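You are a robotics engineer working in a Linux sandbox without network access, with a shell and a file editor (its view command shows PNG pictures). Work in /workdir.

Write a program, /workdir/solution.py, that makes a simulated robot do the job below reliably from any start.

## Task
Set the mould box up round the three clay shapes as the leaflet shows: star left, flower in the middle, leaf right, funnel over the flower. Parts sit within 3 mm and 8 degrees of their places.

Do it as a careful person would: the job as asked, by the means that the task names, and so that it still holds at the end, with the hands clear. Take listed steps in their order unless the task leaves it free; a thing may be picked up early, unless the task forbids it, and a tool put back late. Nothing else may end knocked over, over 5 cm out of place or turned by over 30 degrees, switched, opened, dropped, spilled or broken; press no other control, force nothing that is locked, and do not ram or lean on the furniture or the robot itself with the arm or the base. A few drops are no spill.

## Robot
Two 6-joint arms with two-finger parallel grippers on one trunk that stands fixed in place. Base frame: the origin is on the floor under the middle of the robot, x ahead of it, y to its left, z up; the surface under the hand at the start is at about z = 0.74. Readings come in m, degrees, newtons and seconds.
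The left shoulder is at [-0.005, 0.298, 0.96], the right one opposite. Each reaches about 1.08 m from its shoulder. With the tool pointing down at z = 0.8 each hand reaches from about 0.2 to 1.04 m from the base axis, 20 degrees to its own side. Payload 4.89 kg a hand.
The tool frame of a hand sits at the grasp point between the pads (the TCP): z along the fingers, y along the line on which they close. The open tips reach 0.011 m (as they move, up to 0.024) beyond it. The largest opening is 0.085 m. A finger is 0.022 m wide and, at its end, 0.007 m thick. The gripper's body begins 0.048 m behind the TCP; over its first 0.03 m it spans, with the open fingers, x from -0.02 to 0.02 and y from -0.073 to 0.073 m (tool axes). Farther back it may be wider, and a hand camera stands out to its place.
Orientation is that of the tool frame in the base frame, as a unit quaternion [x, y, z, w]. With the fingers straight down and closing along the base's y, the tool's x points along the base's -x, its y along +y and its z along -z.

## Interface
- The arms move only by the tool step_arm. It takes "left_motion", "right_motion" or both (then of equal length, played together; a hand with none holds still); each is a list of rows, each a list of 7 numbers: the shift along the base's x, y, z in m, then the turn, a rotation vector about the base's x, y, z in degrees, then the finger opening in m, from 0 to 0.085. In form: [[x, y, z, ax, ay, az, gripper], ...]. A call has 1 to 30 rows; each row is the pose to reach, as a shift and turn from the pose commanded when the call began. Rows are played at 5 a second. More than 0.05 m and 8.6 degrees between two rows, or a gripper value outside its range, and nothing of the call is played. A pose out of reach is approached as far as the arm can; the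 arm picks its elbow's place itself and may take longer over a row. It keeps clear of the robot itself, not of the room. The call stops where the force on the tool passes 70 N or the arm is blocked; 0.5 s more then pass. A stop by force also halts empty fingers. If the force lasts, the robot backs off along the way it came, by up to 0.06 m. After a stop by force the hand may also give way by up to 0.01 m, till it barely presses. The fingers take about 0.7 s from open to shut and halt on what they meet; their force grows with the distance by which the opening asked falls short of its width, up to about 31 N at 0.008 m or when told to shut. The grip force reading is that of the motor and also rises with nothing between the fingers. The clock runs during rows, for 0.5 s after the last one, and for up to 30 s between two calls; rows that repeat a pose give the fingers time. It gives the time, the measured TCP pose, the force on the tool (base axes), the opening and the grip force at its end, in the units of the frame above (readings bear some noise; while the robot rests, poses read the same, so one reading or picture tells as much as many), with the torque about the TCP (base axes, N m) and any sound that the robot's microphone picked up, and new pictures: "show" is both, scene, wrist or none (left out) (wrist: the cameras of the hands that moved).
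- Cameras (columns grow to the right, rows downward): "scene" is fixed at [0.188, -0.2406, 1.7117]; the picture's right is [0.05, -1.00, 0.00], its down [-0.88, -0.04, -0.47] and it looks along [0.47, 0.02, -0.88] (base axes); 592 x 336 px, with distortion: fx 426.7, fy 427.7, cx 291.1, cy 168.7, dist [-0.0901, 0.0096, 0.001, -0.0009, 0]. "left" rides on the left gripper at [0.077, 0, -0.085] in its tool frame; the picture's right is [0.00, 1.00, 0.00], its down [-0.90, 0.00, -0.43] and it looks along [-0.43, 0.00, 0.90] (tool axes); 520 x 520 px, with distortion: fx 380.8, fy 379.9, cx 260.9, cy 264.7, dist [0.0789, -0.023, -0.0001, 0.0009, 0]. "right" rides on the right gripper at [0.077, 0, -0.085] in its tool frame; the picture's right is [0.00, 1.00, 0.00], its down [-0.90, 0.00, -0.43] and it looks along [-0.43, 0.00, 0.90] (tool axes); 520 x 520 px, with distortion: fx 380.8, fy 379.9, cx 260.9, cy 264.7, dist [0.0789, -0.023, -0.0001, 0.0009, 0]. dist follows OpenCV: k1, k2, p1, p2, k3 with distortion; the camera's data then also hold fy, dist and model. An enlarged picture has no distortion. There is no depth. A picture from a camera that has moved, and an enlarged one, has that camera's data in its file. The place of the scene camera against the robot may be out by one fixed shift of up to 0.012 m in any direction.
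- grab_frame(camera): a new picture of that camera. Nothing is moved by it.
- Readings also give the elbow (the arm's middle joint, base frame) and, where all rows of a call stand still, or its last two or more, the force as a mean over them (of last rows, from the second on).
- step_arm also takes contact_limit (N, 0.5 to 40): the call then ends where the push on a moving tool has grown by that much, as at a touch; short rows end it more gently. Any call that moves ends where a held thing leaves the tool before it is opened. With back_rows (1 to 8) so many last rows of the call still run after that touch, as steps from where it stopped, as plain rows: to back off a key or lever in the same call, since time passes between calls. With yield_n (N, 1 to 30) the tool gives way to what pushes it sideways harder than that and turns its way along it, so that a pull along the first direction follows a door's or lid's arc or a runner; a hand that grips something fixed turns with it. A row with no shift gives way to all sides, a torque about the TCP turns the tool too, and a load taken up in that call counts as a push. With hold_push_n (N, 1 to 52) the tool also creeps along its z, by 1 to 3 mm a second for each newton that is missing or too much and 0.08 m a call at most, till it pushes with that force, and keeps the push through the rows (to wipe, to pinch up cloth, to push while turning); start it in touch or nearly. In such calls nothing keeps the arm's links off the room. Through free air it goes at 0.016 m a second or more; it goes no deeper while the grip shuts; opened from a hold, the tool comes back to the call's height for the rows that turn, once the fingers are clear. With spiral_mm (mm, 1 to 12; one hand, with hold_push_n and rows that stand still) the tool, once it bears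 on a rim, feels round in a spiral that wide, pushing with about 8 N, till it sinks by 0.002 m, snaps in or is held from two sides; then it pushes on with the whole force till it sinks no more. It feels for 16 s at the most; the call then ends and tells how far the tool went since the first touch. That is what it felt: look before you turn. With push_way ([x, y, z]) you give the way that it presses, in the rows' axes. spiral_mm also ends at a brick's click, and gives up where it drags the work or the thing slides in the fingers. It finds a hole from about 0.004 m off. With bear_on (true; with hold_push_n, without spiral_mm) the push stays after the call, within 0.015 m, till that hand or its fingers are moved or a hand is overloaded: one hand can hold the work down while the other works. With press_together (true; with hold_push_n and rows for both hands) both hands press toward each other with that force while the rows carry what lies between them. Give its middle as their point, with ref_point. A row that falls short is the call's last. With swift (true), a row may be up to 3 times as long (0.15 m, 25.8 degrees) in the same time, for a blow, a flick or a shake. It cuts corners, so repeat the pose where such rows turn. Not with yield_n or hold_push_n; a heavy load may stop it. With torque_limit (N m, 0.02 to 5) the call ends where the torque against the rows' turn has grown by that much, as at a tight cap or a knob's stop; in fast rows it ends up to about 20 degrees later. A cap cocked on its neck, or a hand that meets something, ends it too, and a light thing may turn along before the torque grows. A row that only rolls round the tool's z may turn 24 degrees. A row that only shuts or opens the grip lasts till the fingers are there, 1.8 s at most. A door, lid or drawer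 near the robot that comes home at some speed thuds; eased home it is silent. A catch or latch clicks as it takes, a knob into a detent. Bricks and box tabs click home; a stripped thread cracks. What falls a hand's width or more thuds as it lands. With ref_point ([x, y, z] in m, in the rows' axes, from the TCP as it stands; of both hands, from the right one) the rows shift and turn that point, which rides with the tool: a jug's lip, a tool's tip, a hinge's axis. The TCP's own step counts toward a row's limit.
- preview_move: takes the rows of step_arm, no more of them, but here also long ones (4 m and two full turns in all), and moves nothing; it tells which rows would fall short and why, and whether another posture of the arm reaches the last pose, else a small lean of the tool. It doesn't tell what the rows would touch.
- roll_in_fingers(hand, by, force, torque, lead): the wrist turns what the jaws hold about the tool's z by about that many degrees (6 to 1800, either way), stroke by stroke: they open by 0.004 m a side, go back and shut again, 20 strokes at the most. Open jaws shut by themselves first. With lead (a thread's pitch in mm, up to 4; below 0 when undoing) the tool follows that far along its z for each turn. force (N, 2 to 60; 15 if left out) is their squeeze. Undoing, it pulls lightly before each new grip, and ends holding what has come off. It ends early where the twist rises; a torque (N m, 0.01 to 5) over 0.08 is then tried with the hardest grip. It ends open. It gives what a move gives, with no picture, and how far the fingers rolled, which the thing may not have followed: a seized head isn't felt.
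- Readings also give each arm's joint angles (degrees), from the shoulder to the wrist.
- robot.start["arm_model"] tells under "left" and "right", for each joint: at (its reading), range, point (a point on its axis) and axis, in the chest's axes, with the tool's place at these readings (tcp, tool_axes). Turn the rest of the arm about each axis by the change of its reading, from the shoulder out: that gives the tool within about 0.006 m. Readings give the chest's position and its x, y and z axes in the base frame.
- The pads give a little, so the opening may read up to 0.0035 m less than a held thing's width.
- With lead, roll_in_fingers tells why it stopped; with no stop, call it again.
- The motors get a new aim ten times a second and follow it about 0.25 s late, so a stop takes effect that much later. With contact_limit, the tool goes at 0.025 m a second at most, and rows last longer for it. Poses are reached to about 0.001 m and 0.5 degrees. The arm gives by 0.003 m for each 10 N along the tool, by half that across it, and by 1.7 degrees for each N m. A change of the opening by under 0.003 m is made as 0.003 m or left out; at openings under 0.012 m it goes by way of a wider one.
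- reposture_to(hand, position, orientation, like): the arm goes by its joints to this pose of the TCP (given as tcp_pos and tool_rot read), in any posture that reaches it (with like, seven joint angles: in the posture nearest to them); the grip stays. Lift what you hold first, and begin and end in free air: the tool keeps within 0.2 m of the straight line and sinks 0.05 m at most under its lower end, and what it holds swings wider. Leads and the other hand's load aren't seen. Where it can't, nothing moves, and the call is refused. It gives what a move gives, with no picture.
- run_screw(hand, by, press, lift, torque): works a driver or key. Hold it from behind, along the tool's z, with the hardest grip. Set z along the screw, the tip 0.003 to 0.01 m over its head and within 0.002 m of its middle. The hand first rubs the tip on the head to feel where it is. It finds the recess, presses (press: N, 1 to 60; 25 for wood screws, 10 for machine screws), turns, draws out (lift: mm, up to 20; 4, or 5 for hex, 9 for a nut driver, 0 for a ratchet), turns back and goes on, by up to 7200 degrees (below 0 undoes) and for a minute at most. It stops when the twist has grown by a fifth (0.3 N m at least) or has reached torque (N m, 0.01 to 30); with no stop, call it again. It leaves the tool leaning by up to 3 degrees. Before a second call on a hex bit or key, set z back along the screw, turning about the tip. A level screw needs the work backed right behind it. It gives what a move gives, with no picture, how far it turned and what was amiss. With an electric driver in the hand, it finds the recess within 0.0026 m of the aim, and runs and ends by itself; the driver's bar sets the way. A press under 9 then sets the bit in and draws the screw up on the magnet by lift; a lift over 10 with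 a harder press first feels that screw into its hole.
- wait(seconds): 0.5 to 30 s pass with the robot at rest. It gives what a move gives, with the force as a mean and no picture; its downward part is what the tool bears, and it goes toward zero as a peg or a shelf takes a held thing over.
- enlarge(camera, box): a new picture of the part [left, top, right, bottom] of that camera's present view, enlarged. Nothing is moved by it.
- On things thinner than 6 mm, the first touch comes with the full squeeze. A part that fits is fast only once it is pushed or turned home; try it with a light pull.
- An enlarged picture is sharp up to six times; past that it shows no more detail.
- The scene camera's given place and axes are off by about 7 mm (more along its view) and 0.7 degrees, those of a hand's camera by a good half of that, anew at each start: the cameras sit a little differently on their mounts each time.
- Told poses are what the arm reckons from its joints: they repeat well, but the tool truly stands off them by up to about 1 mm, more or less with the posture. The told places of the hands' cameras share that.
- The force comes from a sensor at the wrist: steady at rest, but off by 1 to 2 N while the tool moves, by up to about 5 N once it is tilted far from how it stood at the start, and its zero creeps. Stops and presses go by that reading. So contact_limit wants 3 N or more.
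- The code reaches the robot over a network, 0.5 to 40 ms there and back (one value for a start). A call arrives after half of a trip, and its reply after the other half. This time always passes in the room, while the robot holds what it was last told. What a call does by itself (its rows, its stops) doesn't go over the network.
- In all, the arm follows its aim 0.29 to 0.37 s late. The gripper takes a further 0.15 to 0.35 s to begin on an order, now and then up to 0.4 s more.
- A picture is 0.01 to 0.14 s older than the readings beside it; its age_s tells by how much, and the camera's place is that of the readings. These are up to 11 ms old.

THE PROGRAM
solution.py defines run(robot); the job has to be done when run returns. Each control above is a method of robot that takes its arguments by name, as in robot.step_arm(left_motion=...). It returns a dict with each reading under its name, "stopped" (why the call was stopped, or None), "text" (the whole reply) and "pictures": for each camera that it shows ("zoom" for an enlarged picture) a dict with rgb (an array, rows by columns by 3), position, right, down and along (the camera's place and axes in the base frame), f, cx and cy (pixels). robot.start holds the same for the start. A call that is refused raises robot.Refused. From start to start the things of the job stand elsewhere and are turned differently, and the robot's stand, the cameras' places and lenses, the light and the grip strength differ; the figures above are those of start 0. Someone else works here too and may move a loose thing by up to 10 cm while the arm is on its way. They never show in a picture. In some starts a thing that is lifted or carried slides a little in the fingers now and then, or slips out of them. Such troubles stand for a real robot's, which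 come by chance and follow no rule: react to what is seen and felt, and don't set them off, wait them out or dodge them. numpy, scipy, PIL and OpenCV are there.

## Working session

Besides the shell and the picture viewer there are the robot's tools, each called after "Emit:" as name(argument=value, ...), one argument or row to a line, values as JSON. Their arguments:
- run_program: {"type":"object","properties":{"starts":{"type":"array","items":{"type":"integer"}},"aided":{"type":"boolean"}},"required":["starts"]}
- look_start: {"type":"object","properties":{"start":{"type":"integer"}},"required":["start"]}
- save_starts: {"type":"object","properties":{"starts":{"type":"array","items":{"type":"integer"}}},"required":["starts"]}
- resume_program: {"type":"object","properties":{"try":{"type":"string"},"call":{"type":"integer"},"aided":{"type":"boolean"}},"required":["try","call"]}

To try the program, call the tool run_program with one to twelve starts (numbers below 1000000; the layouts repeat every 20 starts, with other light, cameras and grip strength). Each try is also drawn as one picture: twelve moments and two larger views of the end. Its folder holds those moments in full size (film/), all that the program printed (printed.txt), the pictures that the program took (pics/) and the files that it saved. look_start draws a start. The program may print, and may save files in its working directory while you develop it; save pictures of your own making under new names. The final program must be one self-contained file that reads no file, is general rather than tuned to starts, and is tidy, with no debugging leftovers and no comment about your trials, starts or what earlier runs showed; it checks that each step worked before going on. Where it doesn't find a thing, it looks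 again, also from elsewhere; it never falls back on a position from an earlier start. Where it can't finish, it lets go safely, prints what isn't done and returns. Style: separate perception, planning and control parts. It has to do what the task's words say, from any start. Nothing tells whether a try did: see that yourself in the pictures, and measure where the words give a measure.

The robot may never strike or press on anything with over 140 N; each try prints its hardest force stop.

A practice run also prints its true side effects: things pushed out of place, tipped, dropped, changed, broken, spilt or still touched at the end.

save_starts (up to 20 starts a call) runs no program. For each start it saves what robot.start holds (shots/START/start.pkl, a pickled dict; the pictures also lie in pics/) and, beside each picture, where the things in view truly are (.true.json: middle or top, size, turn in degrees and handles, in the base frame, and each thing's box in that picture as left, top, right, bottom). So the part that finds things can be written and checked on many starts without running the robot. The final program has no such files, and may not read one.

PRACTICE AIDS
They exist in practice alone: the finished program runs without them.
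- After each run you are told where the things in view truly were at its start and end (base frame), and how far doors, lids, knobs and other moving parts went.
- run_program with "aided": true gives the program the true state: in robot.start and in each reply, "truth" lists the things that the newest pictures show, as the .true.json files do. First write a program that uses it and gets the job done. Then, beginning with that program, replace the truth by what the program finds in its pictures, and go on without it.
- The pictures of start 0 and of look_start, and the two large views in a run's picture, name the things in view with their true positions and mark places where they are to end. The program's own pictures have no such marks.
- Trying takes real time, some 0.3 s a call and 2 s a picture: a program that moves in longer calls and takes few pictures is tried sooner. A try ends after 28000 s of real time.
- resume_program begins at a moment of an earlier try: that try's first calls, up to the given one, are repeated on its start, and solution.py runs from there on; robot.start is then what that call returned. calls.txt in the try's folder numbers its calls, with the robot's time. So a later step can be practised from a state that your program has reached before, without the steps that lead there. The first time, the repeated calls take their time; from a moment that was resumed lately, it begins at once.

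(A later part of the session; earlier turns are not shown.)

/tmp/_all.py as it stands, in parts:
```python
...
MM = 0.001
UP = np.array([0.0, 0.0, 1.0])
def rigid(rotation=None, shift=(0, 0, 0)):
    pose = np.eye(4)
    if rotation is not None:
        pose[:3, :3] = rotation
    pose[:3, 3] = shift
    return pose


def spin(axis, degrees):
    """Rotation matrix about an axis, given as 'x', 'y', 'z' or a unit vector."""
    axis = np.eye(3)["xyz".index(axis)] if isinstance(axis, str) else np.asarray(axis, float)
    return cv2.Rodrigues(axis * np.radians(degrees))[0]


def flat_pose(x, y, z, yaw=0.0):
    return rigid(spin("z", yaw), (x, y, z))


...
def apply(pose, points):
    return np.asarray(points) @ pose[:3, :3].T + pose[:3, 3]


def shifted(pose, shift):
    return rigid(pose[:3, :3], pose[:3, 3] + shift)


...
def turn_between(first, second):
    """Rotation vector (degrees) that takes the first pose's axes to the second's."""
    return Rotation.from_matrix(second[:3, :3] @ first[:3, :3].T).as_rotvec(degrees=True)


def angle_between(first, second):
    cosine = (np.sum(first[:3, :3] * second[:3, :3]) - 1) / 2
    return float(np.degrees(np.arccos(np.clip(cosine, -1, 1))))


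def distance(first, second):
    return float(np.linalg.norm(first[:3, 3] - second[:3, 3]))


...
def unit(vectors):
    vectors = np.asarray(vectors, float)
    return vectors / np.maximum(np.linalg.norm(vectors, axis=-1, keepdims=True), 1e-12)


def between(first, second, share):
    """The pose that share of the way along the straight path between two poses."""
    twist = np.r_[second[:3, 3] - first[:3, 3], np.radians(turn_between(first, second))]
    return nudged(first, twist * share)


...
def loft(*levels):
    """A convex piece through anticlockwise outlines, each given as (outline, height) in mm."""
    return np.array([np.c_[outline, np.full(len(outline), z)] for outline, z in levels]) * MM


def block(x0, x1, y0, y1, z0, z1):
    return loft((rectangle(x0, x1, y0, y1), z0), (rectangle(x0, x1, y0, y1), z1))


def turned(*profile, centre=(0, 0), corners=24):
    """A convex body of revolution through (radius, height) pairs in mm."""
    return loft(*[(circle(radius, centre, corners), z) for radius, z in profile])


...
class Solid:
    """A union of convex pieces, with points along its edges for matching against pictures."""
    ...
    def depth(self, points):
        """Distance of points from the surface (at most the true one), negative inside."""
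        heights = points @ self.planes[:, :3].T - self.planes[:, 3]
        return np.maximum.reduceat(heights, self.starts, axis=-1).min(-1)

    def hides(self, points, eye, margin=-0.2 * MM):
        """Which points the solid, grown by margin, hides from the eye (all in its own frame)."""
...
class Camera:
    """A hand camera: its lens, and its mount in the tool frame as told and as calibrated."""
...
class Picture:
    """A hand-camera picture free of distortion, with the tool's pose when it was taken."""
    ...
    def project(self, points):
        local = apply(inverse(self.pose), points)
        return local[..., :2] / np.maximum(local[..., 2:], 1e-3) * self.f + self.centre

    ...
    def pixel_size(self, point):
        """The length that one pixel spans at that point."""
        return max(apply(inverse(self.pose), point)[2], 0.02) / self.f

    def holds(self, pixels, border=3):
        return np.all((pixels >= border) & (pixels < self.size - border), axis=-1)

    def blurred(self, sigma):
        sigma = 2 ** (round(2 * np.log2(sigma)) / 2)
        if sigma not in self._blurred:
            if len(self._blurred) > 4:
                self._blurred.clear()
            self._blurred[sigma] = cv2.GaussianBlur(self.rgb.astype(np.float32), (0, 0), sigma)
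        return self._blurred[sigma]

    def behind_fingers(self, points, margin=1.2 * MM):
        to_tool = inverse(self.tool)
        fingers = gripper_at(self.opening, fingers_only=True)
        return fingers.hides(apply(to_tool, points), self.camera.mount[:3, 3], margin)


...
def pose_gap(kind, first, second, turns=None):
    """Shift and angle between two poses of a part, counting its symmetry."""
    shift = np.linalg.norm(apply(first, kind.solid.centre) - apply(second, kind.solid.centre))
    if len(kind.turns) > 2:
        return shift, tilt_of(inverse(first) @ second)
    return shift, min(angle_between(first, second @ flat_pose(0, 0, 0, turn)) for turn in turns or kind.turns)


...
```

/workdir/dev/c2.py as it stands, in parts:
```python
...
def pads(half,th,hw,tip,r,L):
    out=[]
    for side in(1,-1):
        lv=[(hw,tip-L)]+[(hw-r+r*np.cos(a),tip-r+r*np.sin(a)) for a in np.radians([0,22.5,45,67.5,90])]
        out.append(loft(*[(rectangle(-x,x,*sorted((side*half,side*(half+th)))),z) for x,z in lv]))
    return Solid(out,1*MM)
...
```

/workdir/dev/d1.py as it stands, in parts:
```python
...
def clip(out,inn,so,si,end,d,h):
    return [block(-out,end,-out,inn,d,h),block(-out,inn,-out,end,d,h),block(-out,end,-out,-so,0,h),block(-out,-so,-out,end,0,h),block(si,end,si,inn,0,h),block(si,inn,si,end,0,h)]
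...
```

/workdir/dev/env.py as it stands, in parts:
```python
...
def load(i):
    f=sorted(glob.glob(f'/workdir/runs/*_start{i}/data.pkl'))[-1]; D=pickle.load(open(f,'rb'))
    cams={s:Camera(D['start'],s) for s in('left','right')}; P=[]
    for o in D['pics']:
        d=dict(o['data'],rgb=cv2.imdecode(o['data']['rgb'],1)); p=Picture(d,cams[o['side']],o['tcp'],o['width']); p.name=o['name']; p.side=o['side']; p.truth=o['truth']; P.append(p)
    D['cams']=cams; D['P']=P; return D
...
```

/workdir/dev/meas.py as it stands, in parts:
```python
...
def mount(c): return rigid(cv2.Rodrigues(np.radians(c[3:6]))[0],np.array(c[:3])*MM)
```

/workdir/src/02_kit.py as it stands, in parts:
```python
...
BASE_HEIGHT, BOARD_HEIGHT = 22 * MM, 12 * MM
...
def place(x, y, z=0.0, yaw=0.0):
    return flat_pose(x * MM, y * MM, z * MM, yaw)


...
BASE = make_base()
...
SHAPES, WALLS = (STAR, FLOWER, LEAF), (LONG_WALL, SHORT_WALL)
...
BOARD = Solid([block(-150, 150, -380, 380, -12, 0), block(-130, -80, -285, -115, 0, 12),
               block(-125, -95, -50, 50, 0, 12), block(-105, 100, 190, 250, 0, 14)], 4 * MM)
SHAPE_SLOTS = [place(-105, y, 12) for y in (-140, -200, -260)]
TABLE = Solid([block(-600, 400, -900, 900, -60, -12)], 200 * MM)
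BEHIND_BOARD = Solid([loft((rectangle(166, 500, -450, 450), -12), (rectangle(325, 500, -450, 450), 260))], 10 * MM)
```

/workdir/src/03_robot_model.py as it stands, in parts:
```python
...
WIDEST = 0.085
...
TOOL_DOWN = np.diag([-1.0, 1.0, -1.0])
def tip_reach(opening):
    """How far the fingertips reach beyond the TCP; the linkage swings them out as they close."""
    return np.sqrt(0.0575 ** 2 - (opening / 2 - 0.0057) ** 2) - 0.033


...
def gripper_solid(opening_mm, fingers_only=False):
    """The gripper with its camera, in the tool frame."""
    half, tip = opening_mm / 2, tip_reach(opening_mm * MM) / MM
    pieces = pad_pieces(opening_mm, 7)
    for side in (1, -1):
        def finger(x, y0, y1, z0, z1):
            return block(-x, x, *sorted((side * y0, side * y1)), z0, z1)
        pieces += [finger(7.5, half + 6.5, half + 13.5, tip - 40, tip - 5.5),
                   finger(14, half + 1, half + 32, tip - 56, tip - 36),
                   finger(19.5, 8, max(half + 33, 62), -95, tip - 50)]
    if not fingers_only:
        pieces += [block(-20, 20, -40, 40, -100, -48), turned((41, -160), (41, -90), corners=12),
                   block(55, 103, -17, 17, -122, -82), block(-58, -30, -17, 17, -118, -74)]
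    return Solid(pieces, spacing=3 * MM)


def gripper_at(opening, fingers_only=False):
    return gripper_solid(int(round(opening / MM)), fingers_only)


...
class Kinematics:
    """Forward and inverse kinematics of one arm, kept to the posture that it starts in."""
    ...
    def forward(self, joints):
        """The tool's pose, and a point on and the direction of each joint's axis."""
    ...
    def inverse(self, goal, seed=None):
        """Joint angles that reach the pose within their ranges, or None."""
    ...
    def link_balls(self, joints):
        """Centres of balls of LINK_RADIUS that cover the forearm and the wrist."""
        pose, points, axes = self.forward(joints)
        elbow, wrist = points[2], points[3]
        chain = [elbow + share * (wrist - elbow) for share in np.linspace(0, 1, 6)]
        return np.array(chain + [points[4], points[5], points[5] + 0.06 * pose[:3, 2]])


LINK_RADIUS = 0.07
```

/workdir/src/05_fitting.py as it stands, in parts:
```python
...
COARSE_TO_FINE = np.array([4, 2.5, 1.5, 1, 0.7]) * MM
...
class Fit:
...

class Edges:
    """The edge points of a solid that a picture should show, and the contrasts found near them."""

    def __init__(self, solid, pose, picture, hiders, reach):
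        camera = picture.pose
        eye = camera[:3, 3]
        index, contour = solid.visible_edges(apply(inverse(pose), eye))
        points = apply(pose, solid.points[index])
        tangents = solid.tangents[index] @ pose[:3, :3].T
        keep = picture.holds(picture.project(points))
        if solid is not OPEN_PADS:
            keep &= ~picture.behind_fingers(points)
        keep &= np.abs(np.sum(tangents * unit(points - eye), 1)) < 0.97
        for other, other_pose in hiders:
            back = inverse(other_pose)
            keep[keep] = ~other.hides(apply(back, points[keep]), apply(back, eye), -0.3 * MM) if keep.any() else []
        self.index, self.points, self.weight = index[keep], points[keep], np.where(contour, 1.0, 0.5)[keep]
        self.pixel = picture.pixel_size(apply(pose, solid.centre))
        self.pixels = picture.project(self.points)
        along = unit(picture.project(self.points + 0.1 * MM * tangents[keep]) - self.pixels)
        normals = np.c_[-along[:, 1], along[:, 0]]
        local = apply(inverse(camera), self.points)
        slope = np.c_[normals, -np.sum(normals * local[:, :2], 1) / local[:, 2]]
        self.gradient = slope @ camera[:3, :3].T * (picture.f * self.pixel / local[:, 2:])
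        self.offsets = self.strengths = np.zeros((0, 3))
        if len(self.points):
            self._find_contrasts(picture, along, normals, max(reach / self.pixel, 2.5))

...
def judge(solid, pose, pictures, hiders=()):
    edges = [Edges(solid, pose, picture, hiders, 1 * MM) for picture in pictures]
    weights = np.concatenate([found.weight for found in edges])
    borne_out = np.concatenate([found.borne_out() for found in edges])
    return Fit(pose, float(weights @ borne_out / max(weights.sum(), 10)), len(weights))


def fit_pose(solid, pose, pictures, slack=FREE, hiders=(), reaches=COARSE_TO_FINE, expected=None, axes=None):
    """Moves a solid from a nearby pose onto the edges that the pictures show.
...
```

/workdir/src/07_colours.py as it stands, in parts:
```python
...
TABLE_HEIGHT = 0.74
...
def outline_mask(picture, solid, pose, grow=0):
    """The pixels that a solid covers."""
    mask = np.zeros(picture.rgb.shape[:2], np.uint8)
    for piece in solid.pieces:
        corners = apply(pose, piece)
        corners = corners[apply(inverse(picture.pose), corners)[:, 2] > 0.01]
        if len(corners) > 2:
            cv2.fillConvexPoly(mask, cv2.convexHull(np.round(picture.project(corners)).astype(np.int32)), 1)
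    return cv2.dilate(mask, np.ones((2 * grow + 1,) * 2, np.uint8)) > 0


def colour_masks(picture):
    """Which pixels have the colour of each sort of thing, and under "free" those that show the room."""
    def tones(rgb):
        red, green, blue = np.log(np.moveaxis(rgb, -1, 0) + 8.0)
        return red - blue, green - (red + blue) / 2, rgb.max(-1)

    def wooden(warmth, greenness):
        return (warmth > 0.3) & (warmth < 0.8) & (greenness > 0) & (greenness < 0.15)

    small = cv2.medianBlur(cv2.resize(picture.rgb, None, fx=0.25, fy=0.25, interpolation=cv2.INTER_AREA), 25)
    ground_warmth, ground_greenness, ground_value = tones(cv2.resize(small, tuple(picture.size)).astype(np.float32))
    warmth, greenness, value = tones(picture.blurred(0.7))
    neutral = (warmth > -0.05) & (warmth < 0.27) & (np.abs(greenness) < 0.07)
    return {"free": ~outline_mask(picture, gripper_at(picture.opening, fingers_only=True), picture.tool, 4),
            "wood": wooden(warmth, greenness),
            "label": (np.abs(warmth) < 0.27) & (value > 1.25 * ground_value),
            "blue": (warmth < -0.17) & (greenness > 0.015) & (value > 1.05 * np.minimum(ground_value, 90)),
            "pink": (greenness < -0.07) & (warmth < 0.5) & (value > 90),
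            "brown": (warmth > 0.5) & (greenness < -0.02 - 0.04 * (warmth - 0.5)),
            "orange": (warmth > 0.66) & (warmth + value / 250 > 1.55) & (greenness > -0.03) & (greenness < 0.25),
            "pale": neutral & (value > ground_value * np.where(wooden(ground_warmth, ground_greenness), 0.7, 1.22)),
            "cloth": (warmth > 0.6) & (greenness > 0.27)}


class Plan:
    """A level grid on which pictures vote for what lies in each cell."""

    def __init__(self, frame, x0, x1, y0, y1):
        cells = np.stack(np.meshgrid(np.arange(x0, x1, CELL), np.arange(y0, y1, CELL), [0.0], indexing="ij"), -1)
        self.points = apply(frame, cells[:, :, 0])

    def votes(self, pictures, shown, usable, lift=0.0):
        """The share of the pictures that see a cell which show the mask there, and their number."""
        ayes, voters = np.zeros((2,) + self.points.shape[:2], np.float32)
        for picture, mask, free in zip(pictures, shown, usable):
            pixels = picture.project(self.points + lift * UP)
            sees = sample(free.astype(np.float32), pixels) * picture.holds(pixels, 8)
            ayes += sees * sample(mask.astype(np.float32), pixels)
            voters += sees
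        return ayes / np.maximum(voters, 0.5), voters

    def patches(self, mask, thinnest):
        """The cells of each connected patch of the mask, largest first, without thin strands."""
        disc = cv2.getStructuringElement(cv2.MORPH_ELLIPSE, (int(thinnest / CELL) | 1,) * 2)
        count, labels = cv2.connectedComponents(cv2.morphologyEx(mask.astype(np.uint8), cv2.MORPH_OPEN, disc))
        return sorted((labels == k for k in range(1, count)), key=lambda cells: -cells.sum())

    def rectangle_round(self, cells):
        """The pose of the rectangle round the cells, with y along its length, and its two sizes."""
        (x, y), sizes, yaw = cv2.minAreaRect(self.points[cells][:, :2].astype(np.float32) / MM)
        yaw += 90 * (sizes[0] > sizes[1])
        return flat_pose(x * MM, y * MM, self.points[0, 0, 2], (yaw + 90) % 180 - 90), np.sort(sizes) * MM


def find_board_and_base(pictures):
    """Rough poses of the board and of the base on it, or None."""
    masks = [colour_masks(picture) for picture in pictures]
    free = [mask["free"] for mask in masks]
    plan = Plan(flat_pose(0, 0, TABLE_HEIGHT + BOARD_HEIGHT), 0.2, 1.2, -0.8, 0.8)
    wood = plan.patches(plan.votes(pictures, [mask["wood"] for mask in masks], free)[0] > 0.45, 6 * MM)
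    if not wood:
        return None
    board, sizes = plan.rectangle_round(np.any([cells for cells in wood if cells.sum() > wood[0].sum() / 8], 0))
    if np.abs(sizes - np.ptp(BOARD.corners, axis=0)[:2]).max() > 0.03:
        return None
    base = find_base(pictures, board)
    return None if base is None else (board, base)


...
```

View /workdir/dev/a.png

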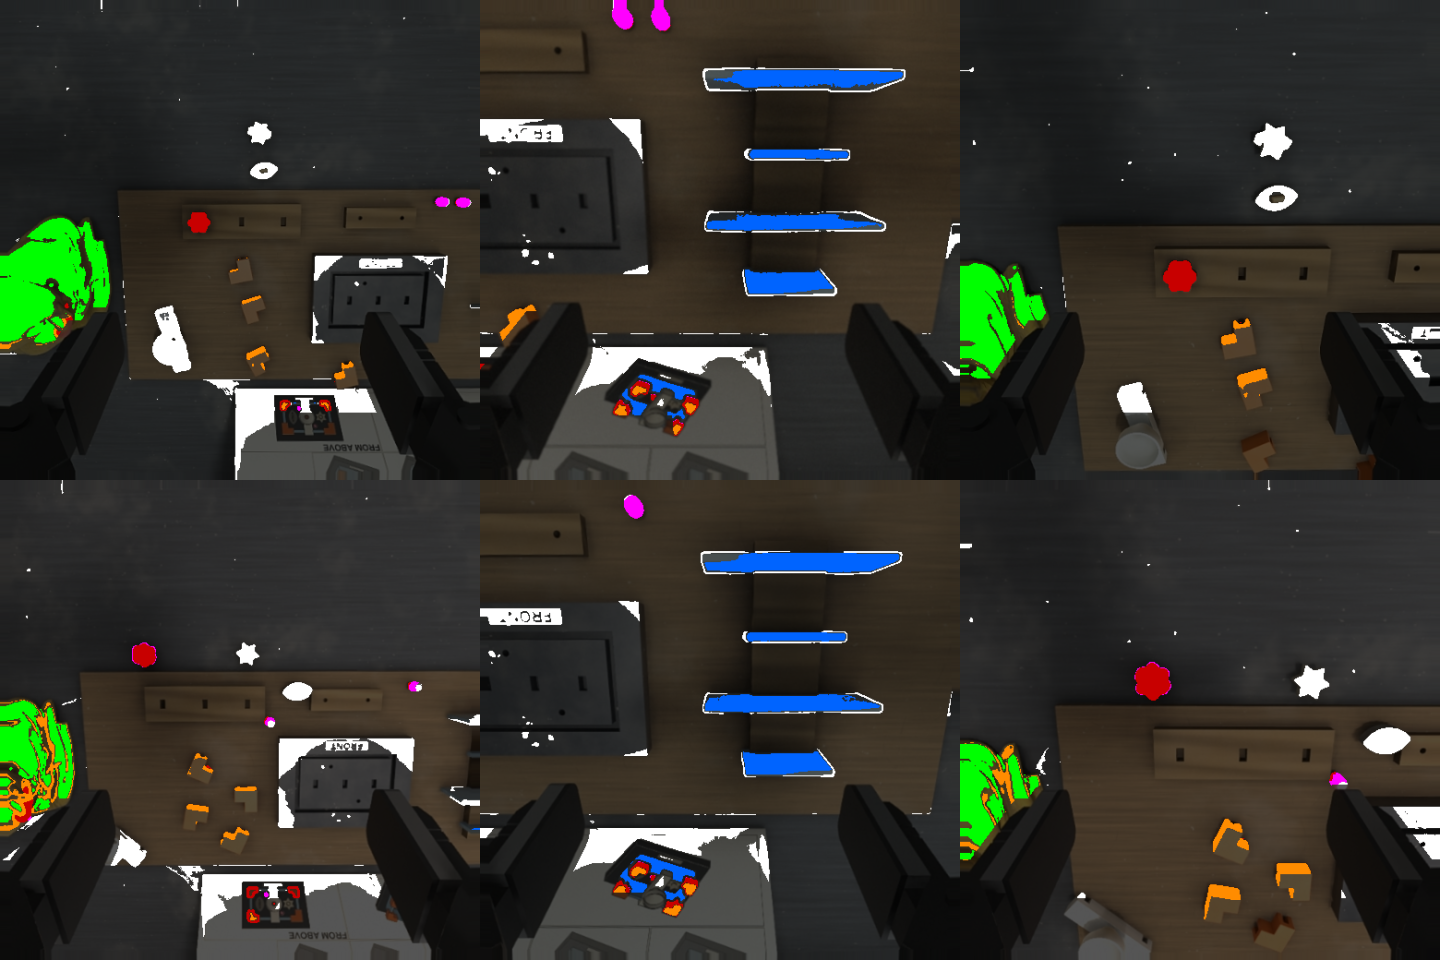

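```bash
cd /workdir; python3 - <<'E'
s=open('src/07_colours.py').read()
a=s.index('def colour_masks'); b=s.index('class Plan')
s=s[:a]+'''class Colours:
    """The colours of a picture as warmth (red over blue), greenness and brightness."""

    def __init__(self, picture):
        self.picture = picture
        red, green, blue = np.log(np.moveaxis(picture.blurred(0.7), -1, 0) + 8.0)
        self.warmth, self.greenness = red - blue, green - (red + blue) / 2
        self.value = picture.blurred(0.7).max(-1)
        small = cv2.resize(self.value.astype(np.uint8), None, fx=0.25, fy=0.25, interpolation=cv2.INTER_AREA)
        self.ground = cv2.resize(cv2.medianBlur(small, 25), tuple(picture.size)).astype(np.float32)
        self.free = ~outline_mask(picture, gripper_at(picture.opening, fingers_only=True), picture.tool, 4)
        self.wood = (self.warmth > 0.3) & (self.warmth < 0.8) & (self.greenness > 0) & (self.greenness < 0.15)
        self.white = (np.abs(self.warmth) < 0.27) & (self.value > 1.25 * self.ground)
        self.cloth = (self.warmth > 0.6) & (self.greenness > 0.25)

    def of_part(self, colour, board, base):
        """Which pixels have that colour of the parts."""
        warmth, greenness, value = self.warmth, self.greenness, self.value
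        if colour == "blue":
            return (warmth < -0.17) & (greenness > 0.015) & (value > 1.05 * np.minimum(self.ground, 90))
        if colour == "pink":
            return (greenness < -0.07) & (warmth < 0.5) & (value > 90)
        if colour == "brown":
            return (warmth > 0.5) & (greenness < -0.04 * warmth)
        if colour == "orange":
            sides = (warmth > 0.66) & (warmth + value / 250 > 1.55) & (greenness > -0.03) & (greenness < 0.25)
            sides = cv2.morphologyEx(sides.astype(np.uint8), cv2.MORPH_OPEN, np.ones((3, 3), np.uint8))
            beside = cv2.distanceTransform(1 - sides, cv2.DIST_L2, 3) < 25 * MM / self.picture.pixel_size(board[:3, 3])
            return (sides > 0) | (beside & (value > 1.2 * self.ground) & (warmth > 0.05))   # the tops glare
        on_base = outline_mask(self.picture, BASE, base, 3)
        on_wood = ~outline_mask(self.picture, BOARD, board, invert=True, grow=3) & ~on_base
        ground = np.where(on_base, np.maximum(self.ground, 0), self.ground)
        grey = np.abs(warmth) < 0.27
        for region in (on_base, ~on_base & ~on_wood):
            if (region & grey & self.free).any():
                ground[region] = np.minimum(ground[region], 1.3 * np.median(value[region & grey & self.free]))
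        return grey & (warmth > -0.05) & (np.abs(greenness) < 0.07) & (value > np.where(on_wood, 70, 1.22 * ground))


colours_of = functools.lru_cache(maxsize=12)(Colours)


'''+s[b:]
s=s.replace('''        on_wood = ~outline_mask(self.picture, BOARD, board, invert=True, grow=3) & ~on_base
        ground = np.where(on_base, np.maximum(self.ground, 0), self.ground)
''','''        on_wood = outline_mask(self.picture, BOARD, board, -3) & ~on_base
        ground = self.ground.copy()
''')
s=s.replace('''    """The pixels that a solid covers."""''','''    """The pixels that a solid covers, grown or shrunk by so many pixels."""''')
s=s.replace('''    return cv2.dilate(mask, np.ones((2 * grow + 1,) * 2, np.uint8)) > 0''','''    return (cv2.dilate if grow > 0 else cv2.erode)(mask, np.ones((2 * abs(grow) + 1,) * 2, np.uint8)) > 0''')
s=s.replace('''    def votes(self, pictures, shown, usable, lift=0.0):
        """The share of the pictures that see a cell which show the mask there, and their number."""
        ayes, voters = np.zeros((2,) + self.points.shape[:2], np.float32)
        for picture, mask, free in zip(pictures, shown, usable):
''','''    def votes(self, pictures, shown, usable=None, lift=0.0):
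        """The share of the pictures that see a cell which show the mask there, and their number."""
        ayes, voters = np.zeros((2,) + self.points.shape[:2], np.float32)
        for picture, mask, free in zip(pictures, shown, usable or [colours_of(each).free for each in pictures]):
''')
a=s.index('def find_board_and_base')
s=s[:a]+'''def find_board(pictures):
    """The board's pose, or None."""
    plan = Plan(flat_pose(0, 0, TABLE_HEIGHT + BOARD_HEIGHT), 0.2, 1.2, -0.8, 0.8)
    wood = plan.patches(plan.votes(pictures, [colours_of(each).wood for each in pictures])[0] > 0.45, 6 * MM)
    if not wood:
        return None
    board, sizes = plan.rectangle_round(np.any([cells for cells in wood if cells.sum() > wood[0].sum() / 8], 0))
    return board if np.abs(sizes - np.ptp(BOARD.corners, axis=0)[:2]).max() < 0.05 else None


def find_base(pictures, board):
    """The base's rough pose: a rectangle on the board that is not wood, with its label in front."""
    plan = Plan(shifted(board, BASE_HEIGHT * UP), -0.16, 0.16, -0.37, 0.37)
    other = plan.votes(pictures, [~colours_of(each).wood for each in pictures])[0]
    white = plan.votes(pictures, [colours_of(each).white for each in pictures])[0]
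    for cells in plan.patches(other > 0.6, 70 * MM):
        pose, sizes = plan.rectangle_round(cells)
        if np.abs(sizes - np.ptp(BASE.corners, axis=0)[:2]).max() < 0.035:
            x, y, _ = np.moveaxis(apply(inverse(pose), plan.points), -1, 0)
            front, back = (white[(np.abs(x - side * 0.056) < 0.012) & (np.abs(y) < 0.03)].mean() for side in (-1, 1))
            return pose @ flat_pose(0, 0, 0, 180 * (back > front + 0.1))
    return None


def find_clutter(pictures, board):
    """Heaps of cloth beside the board, as solids in the robot's frame."""
    plan = Plan(board, -0.4, 0.2, -0.75, 0.75)
    cloth = plan.votes(pictures, [colours_of(each).cloth for each in pictures])[0] > 0.55
    heaps = []
    for cells in plan.patches(cv2.morphologyEx(np.uint8(cloth), cv2.MORPH_CLOSE, np.ones((9, 9))), 25 * MM):
        foot = cv2.approxPolyDP(cv2.convexHull(plan.points[cells][:, :2].astype(np.float32) / MM), 4, True)[:, 0]
        floor = (board[2, 3] - BOARD_HEIGHT) / MM
        top = (foot + foot.mean(0)) / 2
        heaps.append(Solid([loft((foot, floor), (foot, floor + 25), (top, floor + 140))], 10 * MM))
    return heaps


def find_spots(colour, pictures, board, base, known):
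    """Points where the pictures agree on a part's colour, apart from the known (solid, pose) pairs."""
    shown = [colours_of(picture).of_part(colour, board, base) for picture in pictures]
    usable = [colours_of(picture).free & ~np.any([outline_mask(picture, *thing, grow=3) for thing in known], 0)
              for picture in pictures]
    plan = Plan(board, -0.4, 0.165, -0.5, 0.5)
    lifts = np.array([0, 10, 20, 32, 46]) * MM
    layers = []
    for lift, likelihood in zip(lifts, (1, 1, 0.95, 0.85, 0.75)):
        share, voters = plan.votes(pictures, shown, usable, lift)
        layers.append(likelihood * cv2.GaussianBlur(share * np.minimum(voters / 1.9, 1), (0, 0), 1.2))
    layers, spots = np.array(layers), []
    for cells in plan.patches(layers.max(0) > 0.45, 5 * MM):
        weights = np.maximum(layers[:, cells] - 0.6 * layers[:, cells].max(), 0) ** 2
        spots.append(weights.sum(0) @ plan.points[cells] / weights.sum() + UP * (weights.sum(1) @ lifts) / weights.sum())
    return spots
'''
open('src/07_colours.py','w').write(s)

s=open('src/05_fitting.py').read()
old=s[s.index("        for other, other_pose in hiders:"):s.index("        self.index, self.points, self.weight")]
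s=s.replace(old,'''        self.unhidden_weight = np.where(contour, 1.0, 0.5)[keep].sum()
        keep[keep] = ~hidden(points[keep], eye, hiders)
''')
s=s.replace('''class Edges:''','''def hidden(points, eye, hiders):
    """Which points the (solid, pose) pairs hide from the eye."""
    covered = np.zeros(len(points), bool)
    if len(points):
        middle = points.mean(0)
        spread, ray = np.linalg.norm(points - middle, axis=1).max(), unit(eye - middle)
        for solid, pose in hiders:
            offset, back = apply(pose, solid.centre) - middle, inverse(pose)
            if np.linalg.norm(offset - ray * max(offset @ ray, 0)) < spread + solid.radius:
                covered |= solid.hides(apply(back, points), apply(back, eye), -0.3 * MM)
    return covered


class Edges:''')
s=s.replace('''    return Fit(pose, float(weights @ borne_out / max(weights.sum(), 10)), len(weights))''','''    expected = max(weights.sum(), 0.5 * sum(found.unhidden_weight for found in edges), 10)
    return Fit(pose, float(weights @ borne_out / expected), len(weights))''')
open('src/05_fitting.py','w').write(s)

s=open('src/03_robot_model.py').read()
s=s.replace('''        pieces += [block(-20, 20, -40, 40, -100, -48), turned((41, -160), (41, -90), corners=12),
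                   block(55, 103, -17, 17, -122, -82), block(-58, -30, -17, 17, -118, -74)]''','''        pieces += [block(-22, 22, -40, 40, -100, -47), turned((46, -165), (46, -86), corners=12),
                   block(40, 107, -21, 21, -126, -78), block(-62, -30, -21, 21, -122, -70)]''')
s=s.replace('''    """The gripper with its camera, in the tool frame."""''','''    """The gripper with its camera, in the tool frame; all but the fingers a little oversize."""''')
open('src/03_robot_model.py','w').write(s)
E
git -C /workdir status >/dev/null 2>&1 || echo nogit
mv src/08_hand.py src/11_hand.py
cat > src/08_scene.py <<'E'
# =============================================================================================
# Perception: what stands where
# =============================================================================================

@dataclass(eq=False)
class Part:
    kind: Kind
    pose: np.ndarray
    seat: int = None    # the index of the place that it sits in

    @property
    def middle(self):
        return apply(self.pose, self.kind.solid.centre)


@dataclass
class Scene:
    board: np.ndarray
    base: np.ndarray
    clutter: list = field(default_factory=list)
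    parts: list = field(default_factory=list)

    def move_base(self, pose):
        for part in self.parts:
            if part.seat is not None:
                part.pose = pose @ inverse(self.base) @ part.pose
        self.base = pose

    def hiders(self, *without):
        """The (solid, pose) pairs of the kit, without the given parts."""
        return [(BOARD, self.board), (BASE, self.base)] + self.part_solids(*without)

    def part_solids(self, *without):
        return [(part.kind.solid, part.pose) for part in self.parts if part not in without]

    def surroundings(self):
        return [(BEHIND_BOARD, self.board)] + [(heap, np.eye(4)) for heap in self.clutter]

    def solids(self, *without):
        return self.hiders(*without) + self.surroundings() + [(TABLE, self.board)]

    def missing(self, kind):
        return len(kind.places) - sum(part.kind is kind for part in self.parts)

    def free_seats(self, kind):
        taken = [part.seat for part in self.parts if part.kind is kind]
        return [seat for seat in range(len(kind.places)) if seat not in taken]

    def seat_error(self, kind, pose, seat):
        """How far (m, degrees) a part in that pose is from sitting in the seat."""
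        turns = [turn + extra for turn in kind.turns for extra in (0,) + kind.look_alikes]
        return pose_gap(kind, pose, self.base @ kind.places[seat], turns)


def best_pictures(point, pictures, hiders, count=3):
    """The pictures that show the point largest, and from different sides."""
    left = [picture for picture in pictures if picture.holds(picture.project(point), 15)
            and not picture.behind_fingers(point[None], 6 * MM)[0]
            and not hidden(point[None] + 5 * MM * UP, picture.pose[:3, 3], hiders)[0]]
    chosen = []

    def cost(picture):
        alike = max([unit(picture.pose[:3, 3] - point) @ unit(other.pose[:3, 3] - point) for other in chosen] + [0.8])
        return picture.pixel_size(point) * (1 + 4 * (alike - 0.8))

    while left and len(chosen) < count:
        chosen.append(min(left, key=cost))
        left.remove(chosen[-1])
    return chosen


def walls_in_rack(scene, pictures):
    """The walls that stand in slots of the rack and are not yet known."""
    slack = np.r_[1 * MM, 10 * MM, 1 * MM, np.radians([2, 2, 1])]
    found = []
    for slot in RACK_SLOTS:
        pose = scene.board @ slot
        if any(part.kind in WALLS and distance(part.pose, pose) < 0.025 for part in scene.parts):
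            continue
        views = best_pictures(pose[:3, 3] + 0.05 * UP, pictures, scene.hiders(), 4)
        fits = {kind: fit_pose(kind.solid, pose, views, slack, scene.hiders() + found_solids(found), COARSE_TO_FINE[1:])
                for kind in WALLS if views}
        kind = max(fits, key=lambda each: fits[each].support, default=None)
        if kind and fits[kind].support > LEAST_SUPPORT:
            found.append(Part(kind, fits[kind].pose))
    return found
E
cat > src/09_paths.py <<'E'
# =============================================================================================
# Planning: clearance, paths and viewpoints
# =============================================================================================

TRAVEL_GAP = 14 * MM


class Trouble(Exception):
    """A step did not work; the message tells what was seen or felt."""


class Obstacles:
    """Solids to keep clear of, and balls that cover the other arm."""

    def __init__(self, solids, balls=()):
        self.balls, self.items = np.reshape(balls, (-1, 3)), []
        for solid, pose in solids:
            corners = apply(pose, solid.corners)
            self.items.append((solid, inverse(pose), apply(pose, solid.points), corners.min(0), corners.max(0)))

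    def gap(self, solid, pose, limit):
        """The least distance between the solid in that pose and the obstacles, up to the limit."""
        def within(points, low, high):
            return points[np.all((points > low - limit) & (points < high + limit), axis=1)]

        points, back, gap = apply(pose, solid.points), inverse(pose), limit
        low, high = points.min(0), points.max(0)
        for other, other_back, other_points, other_low, other_high in self.items:
            if np.all(other_low < high + limit) and np.all(other_high > low - limit):
                for body, to_body, near in ((other, other_back, within(points, other_low, other_high)),
                                            (solid, back, within(other_points, low, high))):
                    gap = min(gap, body.depth(apply(to_body, near)).min()) if len(near) else gap
        if len(self.balls):
            gap = min(gap, solid.depth(apply(back, self.balls)).min() - LINK_RADIUS)
        return gap

    def arm_is_clear(self, kinematics, joints):
        balls = kinematics.link_balls(joints)
        apart = np.linalg.norm(balls[:, None] - self.balls, axis=2).min(initial=np.inf) > 2 * LINK_RADIUS
        return apart and all(solid.depth(apply(back, balls)).min() > LINK_RADIUS for solid, back, *_ in self.items)

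    def joints_for(self, kinematics, pose, seed=None):
        """Joint angles that reach the pose with the arm clear, or None."""
        joints = kinematics.inverse(pose, seed)
        return joints if joints is not None and self.arm_is_clear(kinematics, joints) else None


def backed_off(tool, length):
    return tool @ flat_pose(0, 0, -length)


def plan_travel(hand, goal, obstacles):
    """Waypoints that rise as far as is needed, cross over, and come down to the goal."""
    kinematics, start = hand.kinematics, hand.aim
    bodies = [(gripper_at(hand.opening), np.eye(4))] + ([(hand.load.kind.solid, hand.held)] if hand.load else [])

    def crossing(ends, first, last, straight):
        count = int(np.ceil(max(distance(*ends) / 0.025, np.abs(last - first).max() / 8, 1)))
        path, joints = [], first
        for share in np.linspace(0, 1, count + 1):
            blend = first + share * (last - first)
            pose = kinematics.forward(blend)[0]
            if straight:
                pose = rigid(pose[:3, :3], between(*ends, share)[:3, 3])
            before, joints = joints, obstacles.joints_for(kinematics, pose, blend)
            if joints is None or np.abs(joints - before)[:5].max() > 20:
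                return None
            if any(obstacles.gap(solid, pose @ offset, TRAVEL_GAP) < TRAVEL_GAP for solid, offset in bodies):
                return None
            path.append(pose)
        return path[1:-1]

    for straight in (True, False):
        for level in min(start[2, 3], goal[2, 3]) + np.arange(0, 0.4, 0.015):
            ends = [shifted(pose, UP * max(0, level - pose[2, 3])) for pose in (start, goal)]
            first, last = kinematics.inverse(ends[0], hand.joints), kinematics.inverse(ends[1])
            if first is not None and last is not None:
                first[5] += 360 * np.round((hand.joints[5] - first[5]) / 360)
                last[5] = min((angle for angle in last[5] + np.array([0, -360, 360]) if abs(angle) < 250),
                              key=lambda angle: abs(angle - first[5]))
                path = crossing(ends, first, last, straight)
                if path is not None:
                    rises, sinks = (distance(end, pose) > 1 * MM for end, pose in zip(ends, (start, goal)))
                    return [ends[0]] * 2 * rises + path + [ends[1]] * 2 * sinks + [goal]
    raise Trouble(f"no clear path for the {hand.side} hand to {goal[:3, 3].round(3)}")


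def view_direction(heading, slant):
    return spin("z", heading) @ spin("y", -slant) @ -UP


def view_pose(camera, point, span, heading, slant):
    """The tool pose that looks at the point from span away, slant degrees off the vertical."""
    along = camera.mount[:3, 2]
    rotation = spin("z", heading) @ spin("y", np.degrees(np.arctan2(-along[0], along[2])) - slant) @ TOOL_DOWN
    return rigid(rotation, point - rotation @ (span * along + camera.mount[:3, 3]))


def plan_view(hand, obstacles, point, span, heading, slants, targets=(), hiders=(), earlier=()):
    """The pose nearest to the wished heading and first slant from which the hand sees most of the
    target points, and from another side than the earlier pictures; None if there is none."""
    options = []
    for turn, (rank, slant) in itertools.product(range(-180, 180, 20), enumerate(slants)):
        direction = view_direction(heading + turn, slant)
        alike = max([direction @ unit(point - picture.pose[:3, 3]) for picture in earlier] + [0.78])
        covered = hidden(np.reshape(targets, (-1, 3)), point - span * direction, hiders)
        cost = abs(turn) / 120 + 0.3 * rank + 12 * (alike - 0.78) + 8 * covered.sum() / max(len(covered), 1)
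        options += [(cost + extra, span * factor, heading + turn, slant) for factor, extra in ((1, 0), (1.25, 0.7))]
    for _, *view in sorted(options):
        pose = view_pose(hand.camera, point, *view)
        if obstacles.gap(gripper_at(hand.opening), pose, TRAVEL_GAP) >= TRAVEL_GAP:
            if obstacles.joints_for(hand.kinematics, pose) is not None:
                return pose
    return None
E
cat > src/11_hand.py <<'E'
# =============================================================================================
# Control: one arm with its gripper and camera
# =============================================================================================

TOUCH = 4.5     # N


class Hand:
    def __init__(self, robot, side):
        self.robot, self.side = robot, side
        self.kinematics = Kinematics(robot.start, side)
        self.camera = Camera(robot.start, side)
        self.reading = robot.start
        self.aim, self.opening = self.pose, min(WIDEST, self.width)
        self.load = self.held = None        # the part in the fingers, and its pose in the tool frame
        self.rest = rigid(TOOL_DOWN, (0.42, 0.55 if side == "left" else -0.55, 1.07))

    @property
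    def pose(self):
        rotation = Rotation.from_quat(self.reading[self.side + "_tool_rot"]).as_matrix()
        return rigid(rotation, self.reading[self.side + "_tcp_pos"])

    @property
    def joints(self):
        return np.array(self.reading[self.side + "_joint angles"], float)[self.kinematics.used]

    @property
    def width(self):
        return float(self.reading[self.side + "_width"])

    def heading_to(self, point):
        """The direction (degrees) in which the arm points when it reaches for the point."""
        x, y, _ = point - self.kinematics.points[0]
        return float(np.degrees(np.arctan2(y, x)))

    def play(self, poses, **options):
        """Plays poses as rows; returns why the robot stopped early, or None."""
        poses = list(poses)
        while poses:
            count = 1
            while count < min(30, len(poses)) and angle_between(self.aim, poses[count]) < 160:
                count += 1
            order = 0.0 if self.load else self.opening
            rows = [np.r_[pose[:3, 3] - self.aim[:3, 3], turn_between(self.aim, pose), order].tolist()
                    for pose in poses[:count]]
            self.reading = self.robot.step_arm(**{self.side + "_motion": rows}, **options)
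            self.aim, poses = poses[count - 1], poses[count:]
            if self.reading["stopped"]:
                self.aim = self.pose
                return self.reading["stopped"]
        return None

    def rows_through(self, goals, stride):
        poses, last = [], self.aim
        for goal in goals:
            count = int(np.ceil(max(distance(last, goal) / stride, angle_between(last, goal) / 8.2, 1e-6)))
            poses += [between(last, goal, (k + 1) / count) for k in range(count)]
            last = goal
        return poses

    def move(self, *goals, stride=0.03):
        """Goes along straight lines through the goals in free air, easing into the last one."""
        poses = [self.aim] + self.rows_through(goals, stride)
        stopped = self.play(poses[1:-1] + [between(*poses[-2:], 0.8), poses[-1], poses[-1]])
        if self.load and self.width < self.opening - 3.5 * MM:
            raise Trouble(f"the {self.load.kind.name} has left the {self.side} hand")
        if stopped:
            raise Trouble(f"the {self.side} hand was stopped: {stopped}")

    def creep(self, goal, stride=2.5 * MM, limit=TOUCH):
        """Goes slowly from where the tool reads to the goal; returns whether it touched on the way."""
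        self.aim = self.pose
        stopped = self.play(self.rows_through([goal], stride) + [goal], contact_limit=limit)
        if self.load and self.width < self.opening - 3.5 * MM:
            raise Trouble(f"the {self.load.kind.name} has left the {self.side} hand")
        return bool(stopped)

    def open(self, opening):
        """Lets go of what is held and sets the fingers to that opening."""
        if self.load or abs(opening - self.width) > 2 * MM:
            self.load, self.held, self.opening = None, None, float(min(opening, WIDEST))
            self.play([self.aim] * 4)

    def shut_on(self, part, grip):
        """Takes hold of the part; its width between the fingers tells whether that worked."""
        self.load, self.held = part, inverse(grip.tool)
        self.play([self.aim] * 5)
        self.opening = self.width
        if abs(self.width - grip.width) > 3 * MM:
            message = f"the fingers shut to {self.width / MM:.1f} mm on a {part.kind.name} of {grip.width / MM:.1f} mm"
            self.open(max(self.width, grip.width) + PICK_ROOM)
            raise Trouble(message)

    def look(self, point=None, half_width=None):
        """The whole view, or an enlargement that shows half_width round the point."""
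        camera = self.camera
        if point is None:
            data = self.robot.grab_frame(camera=self.side)["pictures"][self.side]
        else:
            local = apply(inverse(self.pose @ camera.mount), point)
            local[2] = max(local[2], 0.03)
            half = np.clip(camera.f * half_width / local[2], camera.size.min() / 12, camera.size.min() / 2 - 6)
            middle = np.clip(local[:2] / local[2] * camera.f + camera.centre, half, camera.size - half)
            box = [int(value) for value in np.r_[middle - half, middle + half]]
            data = self.robot.enlarge(camera=self.side, box=box)["pictures"]["zoom"]
        return Picture(data, camera, self.pose[:3, 3], self.width)
E
python3 - <<'E'
s=open('/workdir/src/02_kit.py').read()
s=s.replace("TABLE = Solid","RACK_SLOTS = [place(x, 220, 3, 90) for x in (-85, -30, 25, 80)]\nTABLE = Solid")
open('/workdir/src/02_kit.py','w').write(s)
E
cat > src/10_grips.py <<'E'
# =============================================================================================
# Planning: grips, and passing a part from hand to hand
# =============================================================================================

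PICK_ROOM, RELEASE_ROOM = 9 * MM, 7 * MM    # how much wider than the part the fingers open
HOVER = 40 * MM
LEAST_GAP, EASY_GAP = 1.2 * MM, 4 * MM
STEEPEST_TOOL = 62
HANDOVER_COST = 5.0


@dataclass(eq=False)
class Grip:
    tool: np.ndarray    # the tool's pose in the part's frame
    width: float
    cost: float


@dataclass
class Transfer:
    """How a part gets into its seat; with two hands they meet with the part in the meeting pose."""
    cost: float
    picker: "Hand"
    pick_grip: Grip
    placer: "Hand"
    place_grip: Grip
    seat: int
    target: np.ndarray  # the part's pose in the base's frame
    meeting: np.ndarray = None


def pad_cover(across, along):
    """The share of a patch's points that the pad covers; along is measured back from its tip."""
    corner = np.hypot(np.maximum(np.abs(across) - 6 * MM, 0), np.maximum(5 * MM - along, 0))
    return np.mean((corner < 4.7 * MM) & (along < 30 * MM), axis=-1)


@functools.lru_cache(maxsize=None)
def grips_of(kind):
    """Grips all round each of the part's sites, cheaper the better the pads cover it."""
    depths, offsets = (np.ravel(grid)[:, None] * MM for grid in np.meshgrid([0.5, 2, 3.5, 5, 7, 9], [0, -3, 3, -6, 6]))
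    grips = []
    for site, angle in itertools.product(kind.sites, range(0, 360, 15)):
        middle = np.vstack(site.patches).mean(0)
        z = spin(site.axis, angle) @ (-UP if abs(site.axis[2]) < 0.5 else np.eye(3)[0])
        x = np.cross(site.axis, z)
        cover = np.min([pad_cover((points - middle) @ x - offsets, depths - (points - middle) @ z)
                        for points in site.patches], axis=0)
        costs = site.cost + 3 * (1 - cover) ** 2 + 0.5 * (1 - cover) + (40 * np.abs(offsets) + 5 * depths)[:, 0]
        for k, side in itertools.product(np.flatnonzero(cover > 0.3), (1, -1)):
            origin = middle + x * offsets[k] + z * (depths[k] - tip_reach(site.width))
            grips.append(Grip(rigid(np.stack([side * x, side * site.axis, z], 1), origin), site.width, costs[k]))
    return grips


def tilt_costs(grips, pose):
    """What each grip costs for leaning the tool when the part is in that pose."""
    axes = pose[2, :3] @ np.array([grip.tool[:3, :3] for grip in grips])
    tilt = np.degrees(np.arccos(np.clip(-axes[:, 2], -1, 1)))
    return np.where(tilt < STEEPEST_TOOL, (tilt / 32) ** 2 + tilt / 60 + 4 * axes[:, 1] ** 2, np.inf)


def gap_cost(obstacles, stages):
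    """What the tightest of the (opening, tool pose) stages costs; infinite if it is too tight."""
    gap = EASY_GAP
    for opening, tool in stages:
        gap = min(gap, obstacles.gap(gripper_at(opening), tool, EASY_GAP))
        if gap < LEAST_GAP:
            return np.inf
    return 1.5 * ((EASY_GAP - gap) / (EASY_GAP - LEAST_GAP)) ** 2


def approach(tool, opening):
    return [(opening, backed_off(tool, share * HOVER)) for share in (0, 0.3, 0.65, 1)]


@functools.lru_cache(maxsize=None)
def fits_round(kind, grip):
    """Whether the gripper comes in and shuts without meeting the part anywhere but at the pads."""
    part = Obstacles([(kind.solid, np.eye(4))])
    return (part.gap(gripper_at(grip.width + 2.5 * MM), grip.tool, 1 * MM) > 0.6 * MM
            and gap_cost(part, approach(grip.tool, grip.width + PICK_ROOM)) < np.inf)


def reach_cost(hand, obstacles, tool):
    """What it costs the arm to work at that pose; infinite if it cannot come and go there."""
    joints = obstacles.joints_for(hand.kinematics, tool)
    if joints is None or any(hand.kinematics.inverse(pose, joints) is None
                             for pose in (backed_off(tool, HOVER), shifted(tool, 0.09 * UP))):
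        return np.inf
    camera_ahead = tool[:3, 0] @ spin("z", hand.heading_to(tool[:3, 3]))[:, 0]
    return 0.1 * (1 + camera_ahead) + (max(0, 60 - joints[2]) / 50) ** 2 + (max(0, abs(joints[4] - 90) - 40) / 40) ** 2


class TransferPlanner:
    """Finds the cheapest way to bring a part from where it lies into one of the free seats."""

    def __init__(self, scene, part, hands, also=()):
        self.part, self.kind, self.hands, self.base = part, part.kind, hands, scene.base
        self.round_pick = Obstacles(scene.solids(part))
        self.round_seat = Obstacles(scene.solids(part) + list(also))
        self.targets = [(seat, self.kind.places[seat] @ flat_pose(0, 0, 0, turn))
                        for seat in scene.free_seats(self.kind)[:1 if self.kind in WALLS else None]
                        for turn in self.kind.turns[::3 if len(self.kind.turns) > 2 else 1]]
        self.grips = grips_of(self.kind)
        self.grip_costs = np.array([grip.cost for grip in self.grips])
        self.pick_tilts, self.place_tilts = tilt_costs(self.grips, part.pose), tilt_costs(self.grips, scene.base)

    def picks(self, grip):
        """The cost for each hand that can pick the part up with the grip."""
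        tool = self.part.pose @ grip.tool
        stages = approach(tool, grip.width + PICK_ROOM) + [(grip.width, shifted(tool, UP * rise)) for rise in (0, 0.015)]
        cost = gap_cost(self.round_pick, stages)
        if cost == np.inf or not fits_round(self.kind, grip):
            return {}
        costs = {hand: cost + reach_cost(hand, self.round_pick, tool) for hand in self.hands}
        return {hand: cost for hand, cost in costs.items() if cost < np.inf}

    def places(self, grip, hands):
        """The (cost, seat, target) of the best placing for each of the hands that has one."""
        best = {}
        for seat, target in self.targets:
            tool = self.base @ target @ grip.tool
            stages = [(grip.width, shifted(tool, UP * rise)) for rise in (0, 0.012, 0.03)]
            gaps = gap_cost(self.round_seat, stages + approach(tool, grip.width + RELEASE_ROOM))
            for hand in hands if gaps < np.inf and fits_round(self.kind, grip) else ():
                cost = gaps + reach_cost(hand, self.round_seat, tool)
                if cost < best.get(hand, (np.inf,))[0]:
                    best[hand] = cost, seat, target
        return best

    def with_one_hand(self, most):
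        bounds, best = self.grip_costs + self.pick_tilts + self.place_tilts, None
        for k in np.argsort(bounds)[:900]:
            if bounds[k] > (best.cost - 0.4 if best else most):
                break
            grip = self.grips[k]
            picks = {hand: cost for hand, cost in self.picks(grip).items() if not best or bounds[k] + cost < best.cost}
            for hand, (cost, seat, target) in (self.places(grip, picks) if picks else {}).items():
                if bounds[k] + picks[hand] + cost < (best.cost if best else most):
                    best = Transfer(bounds[k] + picks[hand] + cost, hand, grip, hand, grip, seat, target)
        return best

    def with_two_hands(self):
        def shortlist(tilts, costs_of):
            bounds, found, alike = self.grip_costs + tilts, [], collections.Counter()
            for k in np.argsort(bounds)[:1500]:
                grip = self.grips[k]
                key = (grip.width, *grip.tool[:3, 1:3].round(2).ravel())
                if bounds[k] < np.inf and len(found) < 70 and alike[key] < 3:
                    options = costs_of(grip)
                    alike[key] += bool(options)
                    found += [(bounds[k], grip, options)] * bool(options)
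            return found

        pairs = [(HANDOVER_COST + first + picks[giver] + second + places[taker][0], giver, given, taker, taken,
                  *places[taker][1:])
                 for first, given, picks in shortlist(self.pick_tilts, self.picks)
                 for second, taken, places in shortlist_once
                 for giver in picks for taker in places if giver is not taker and given.tool[:3, 2] @ taken.tool[:3, 2] < 0.3]
        return None
E
```

```text
nogit
```

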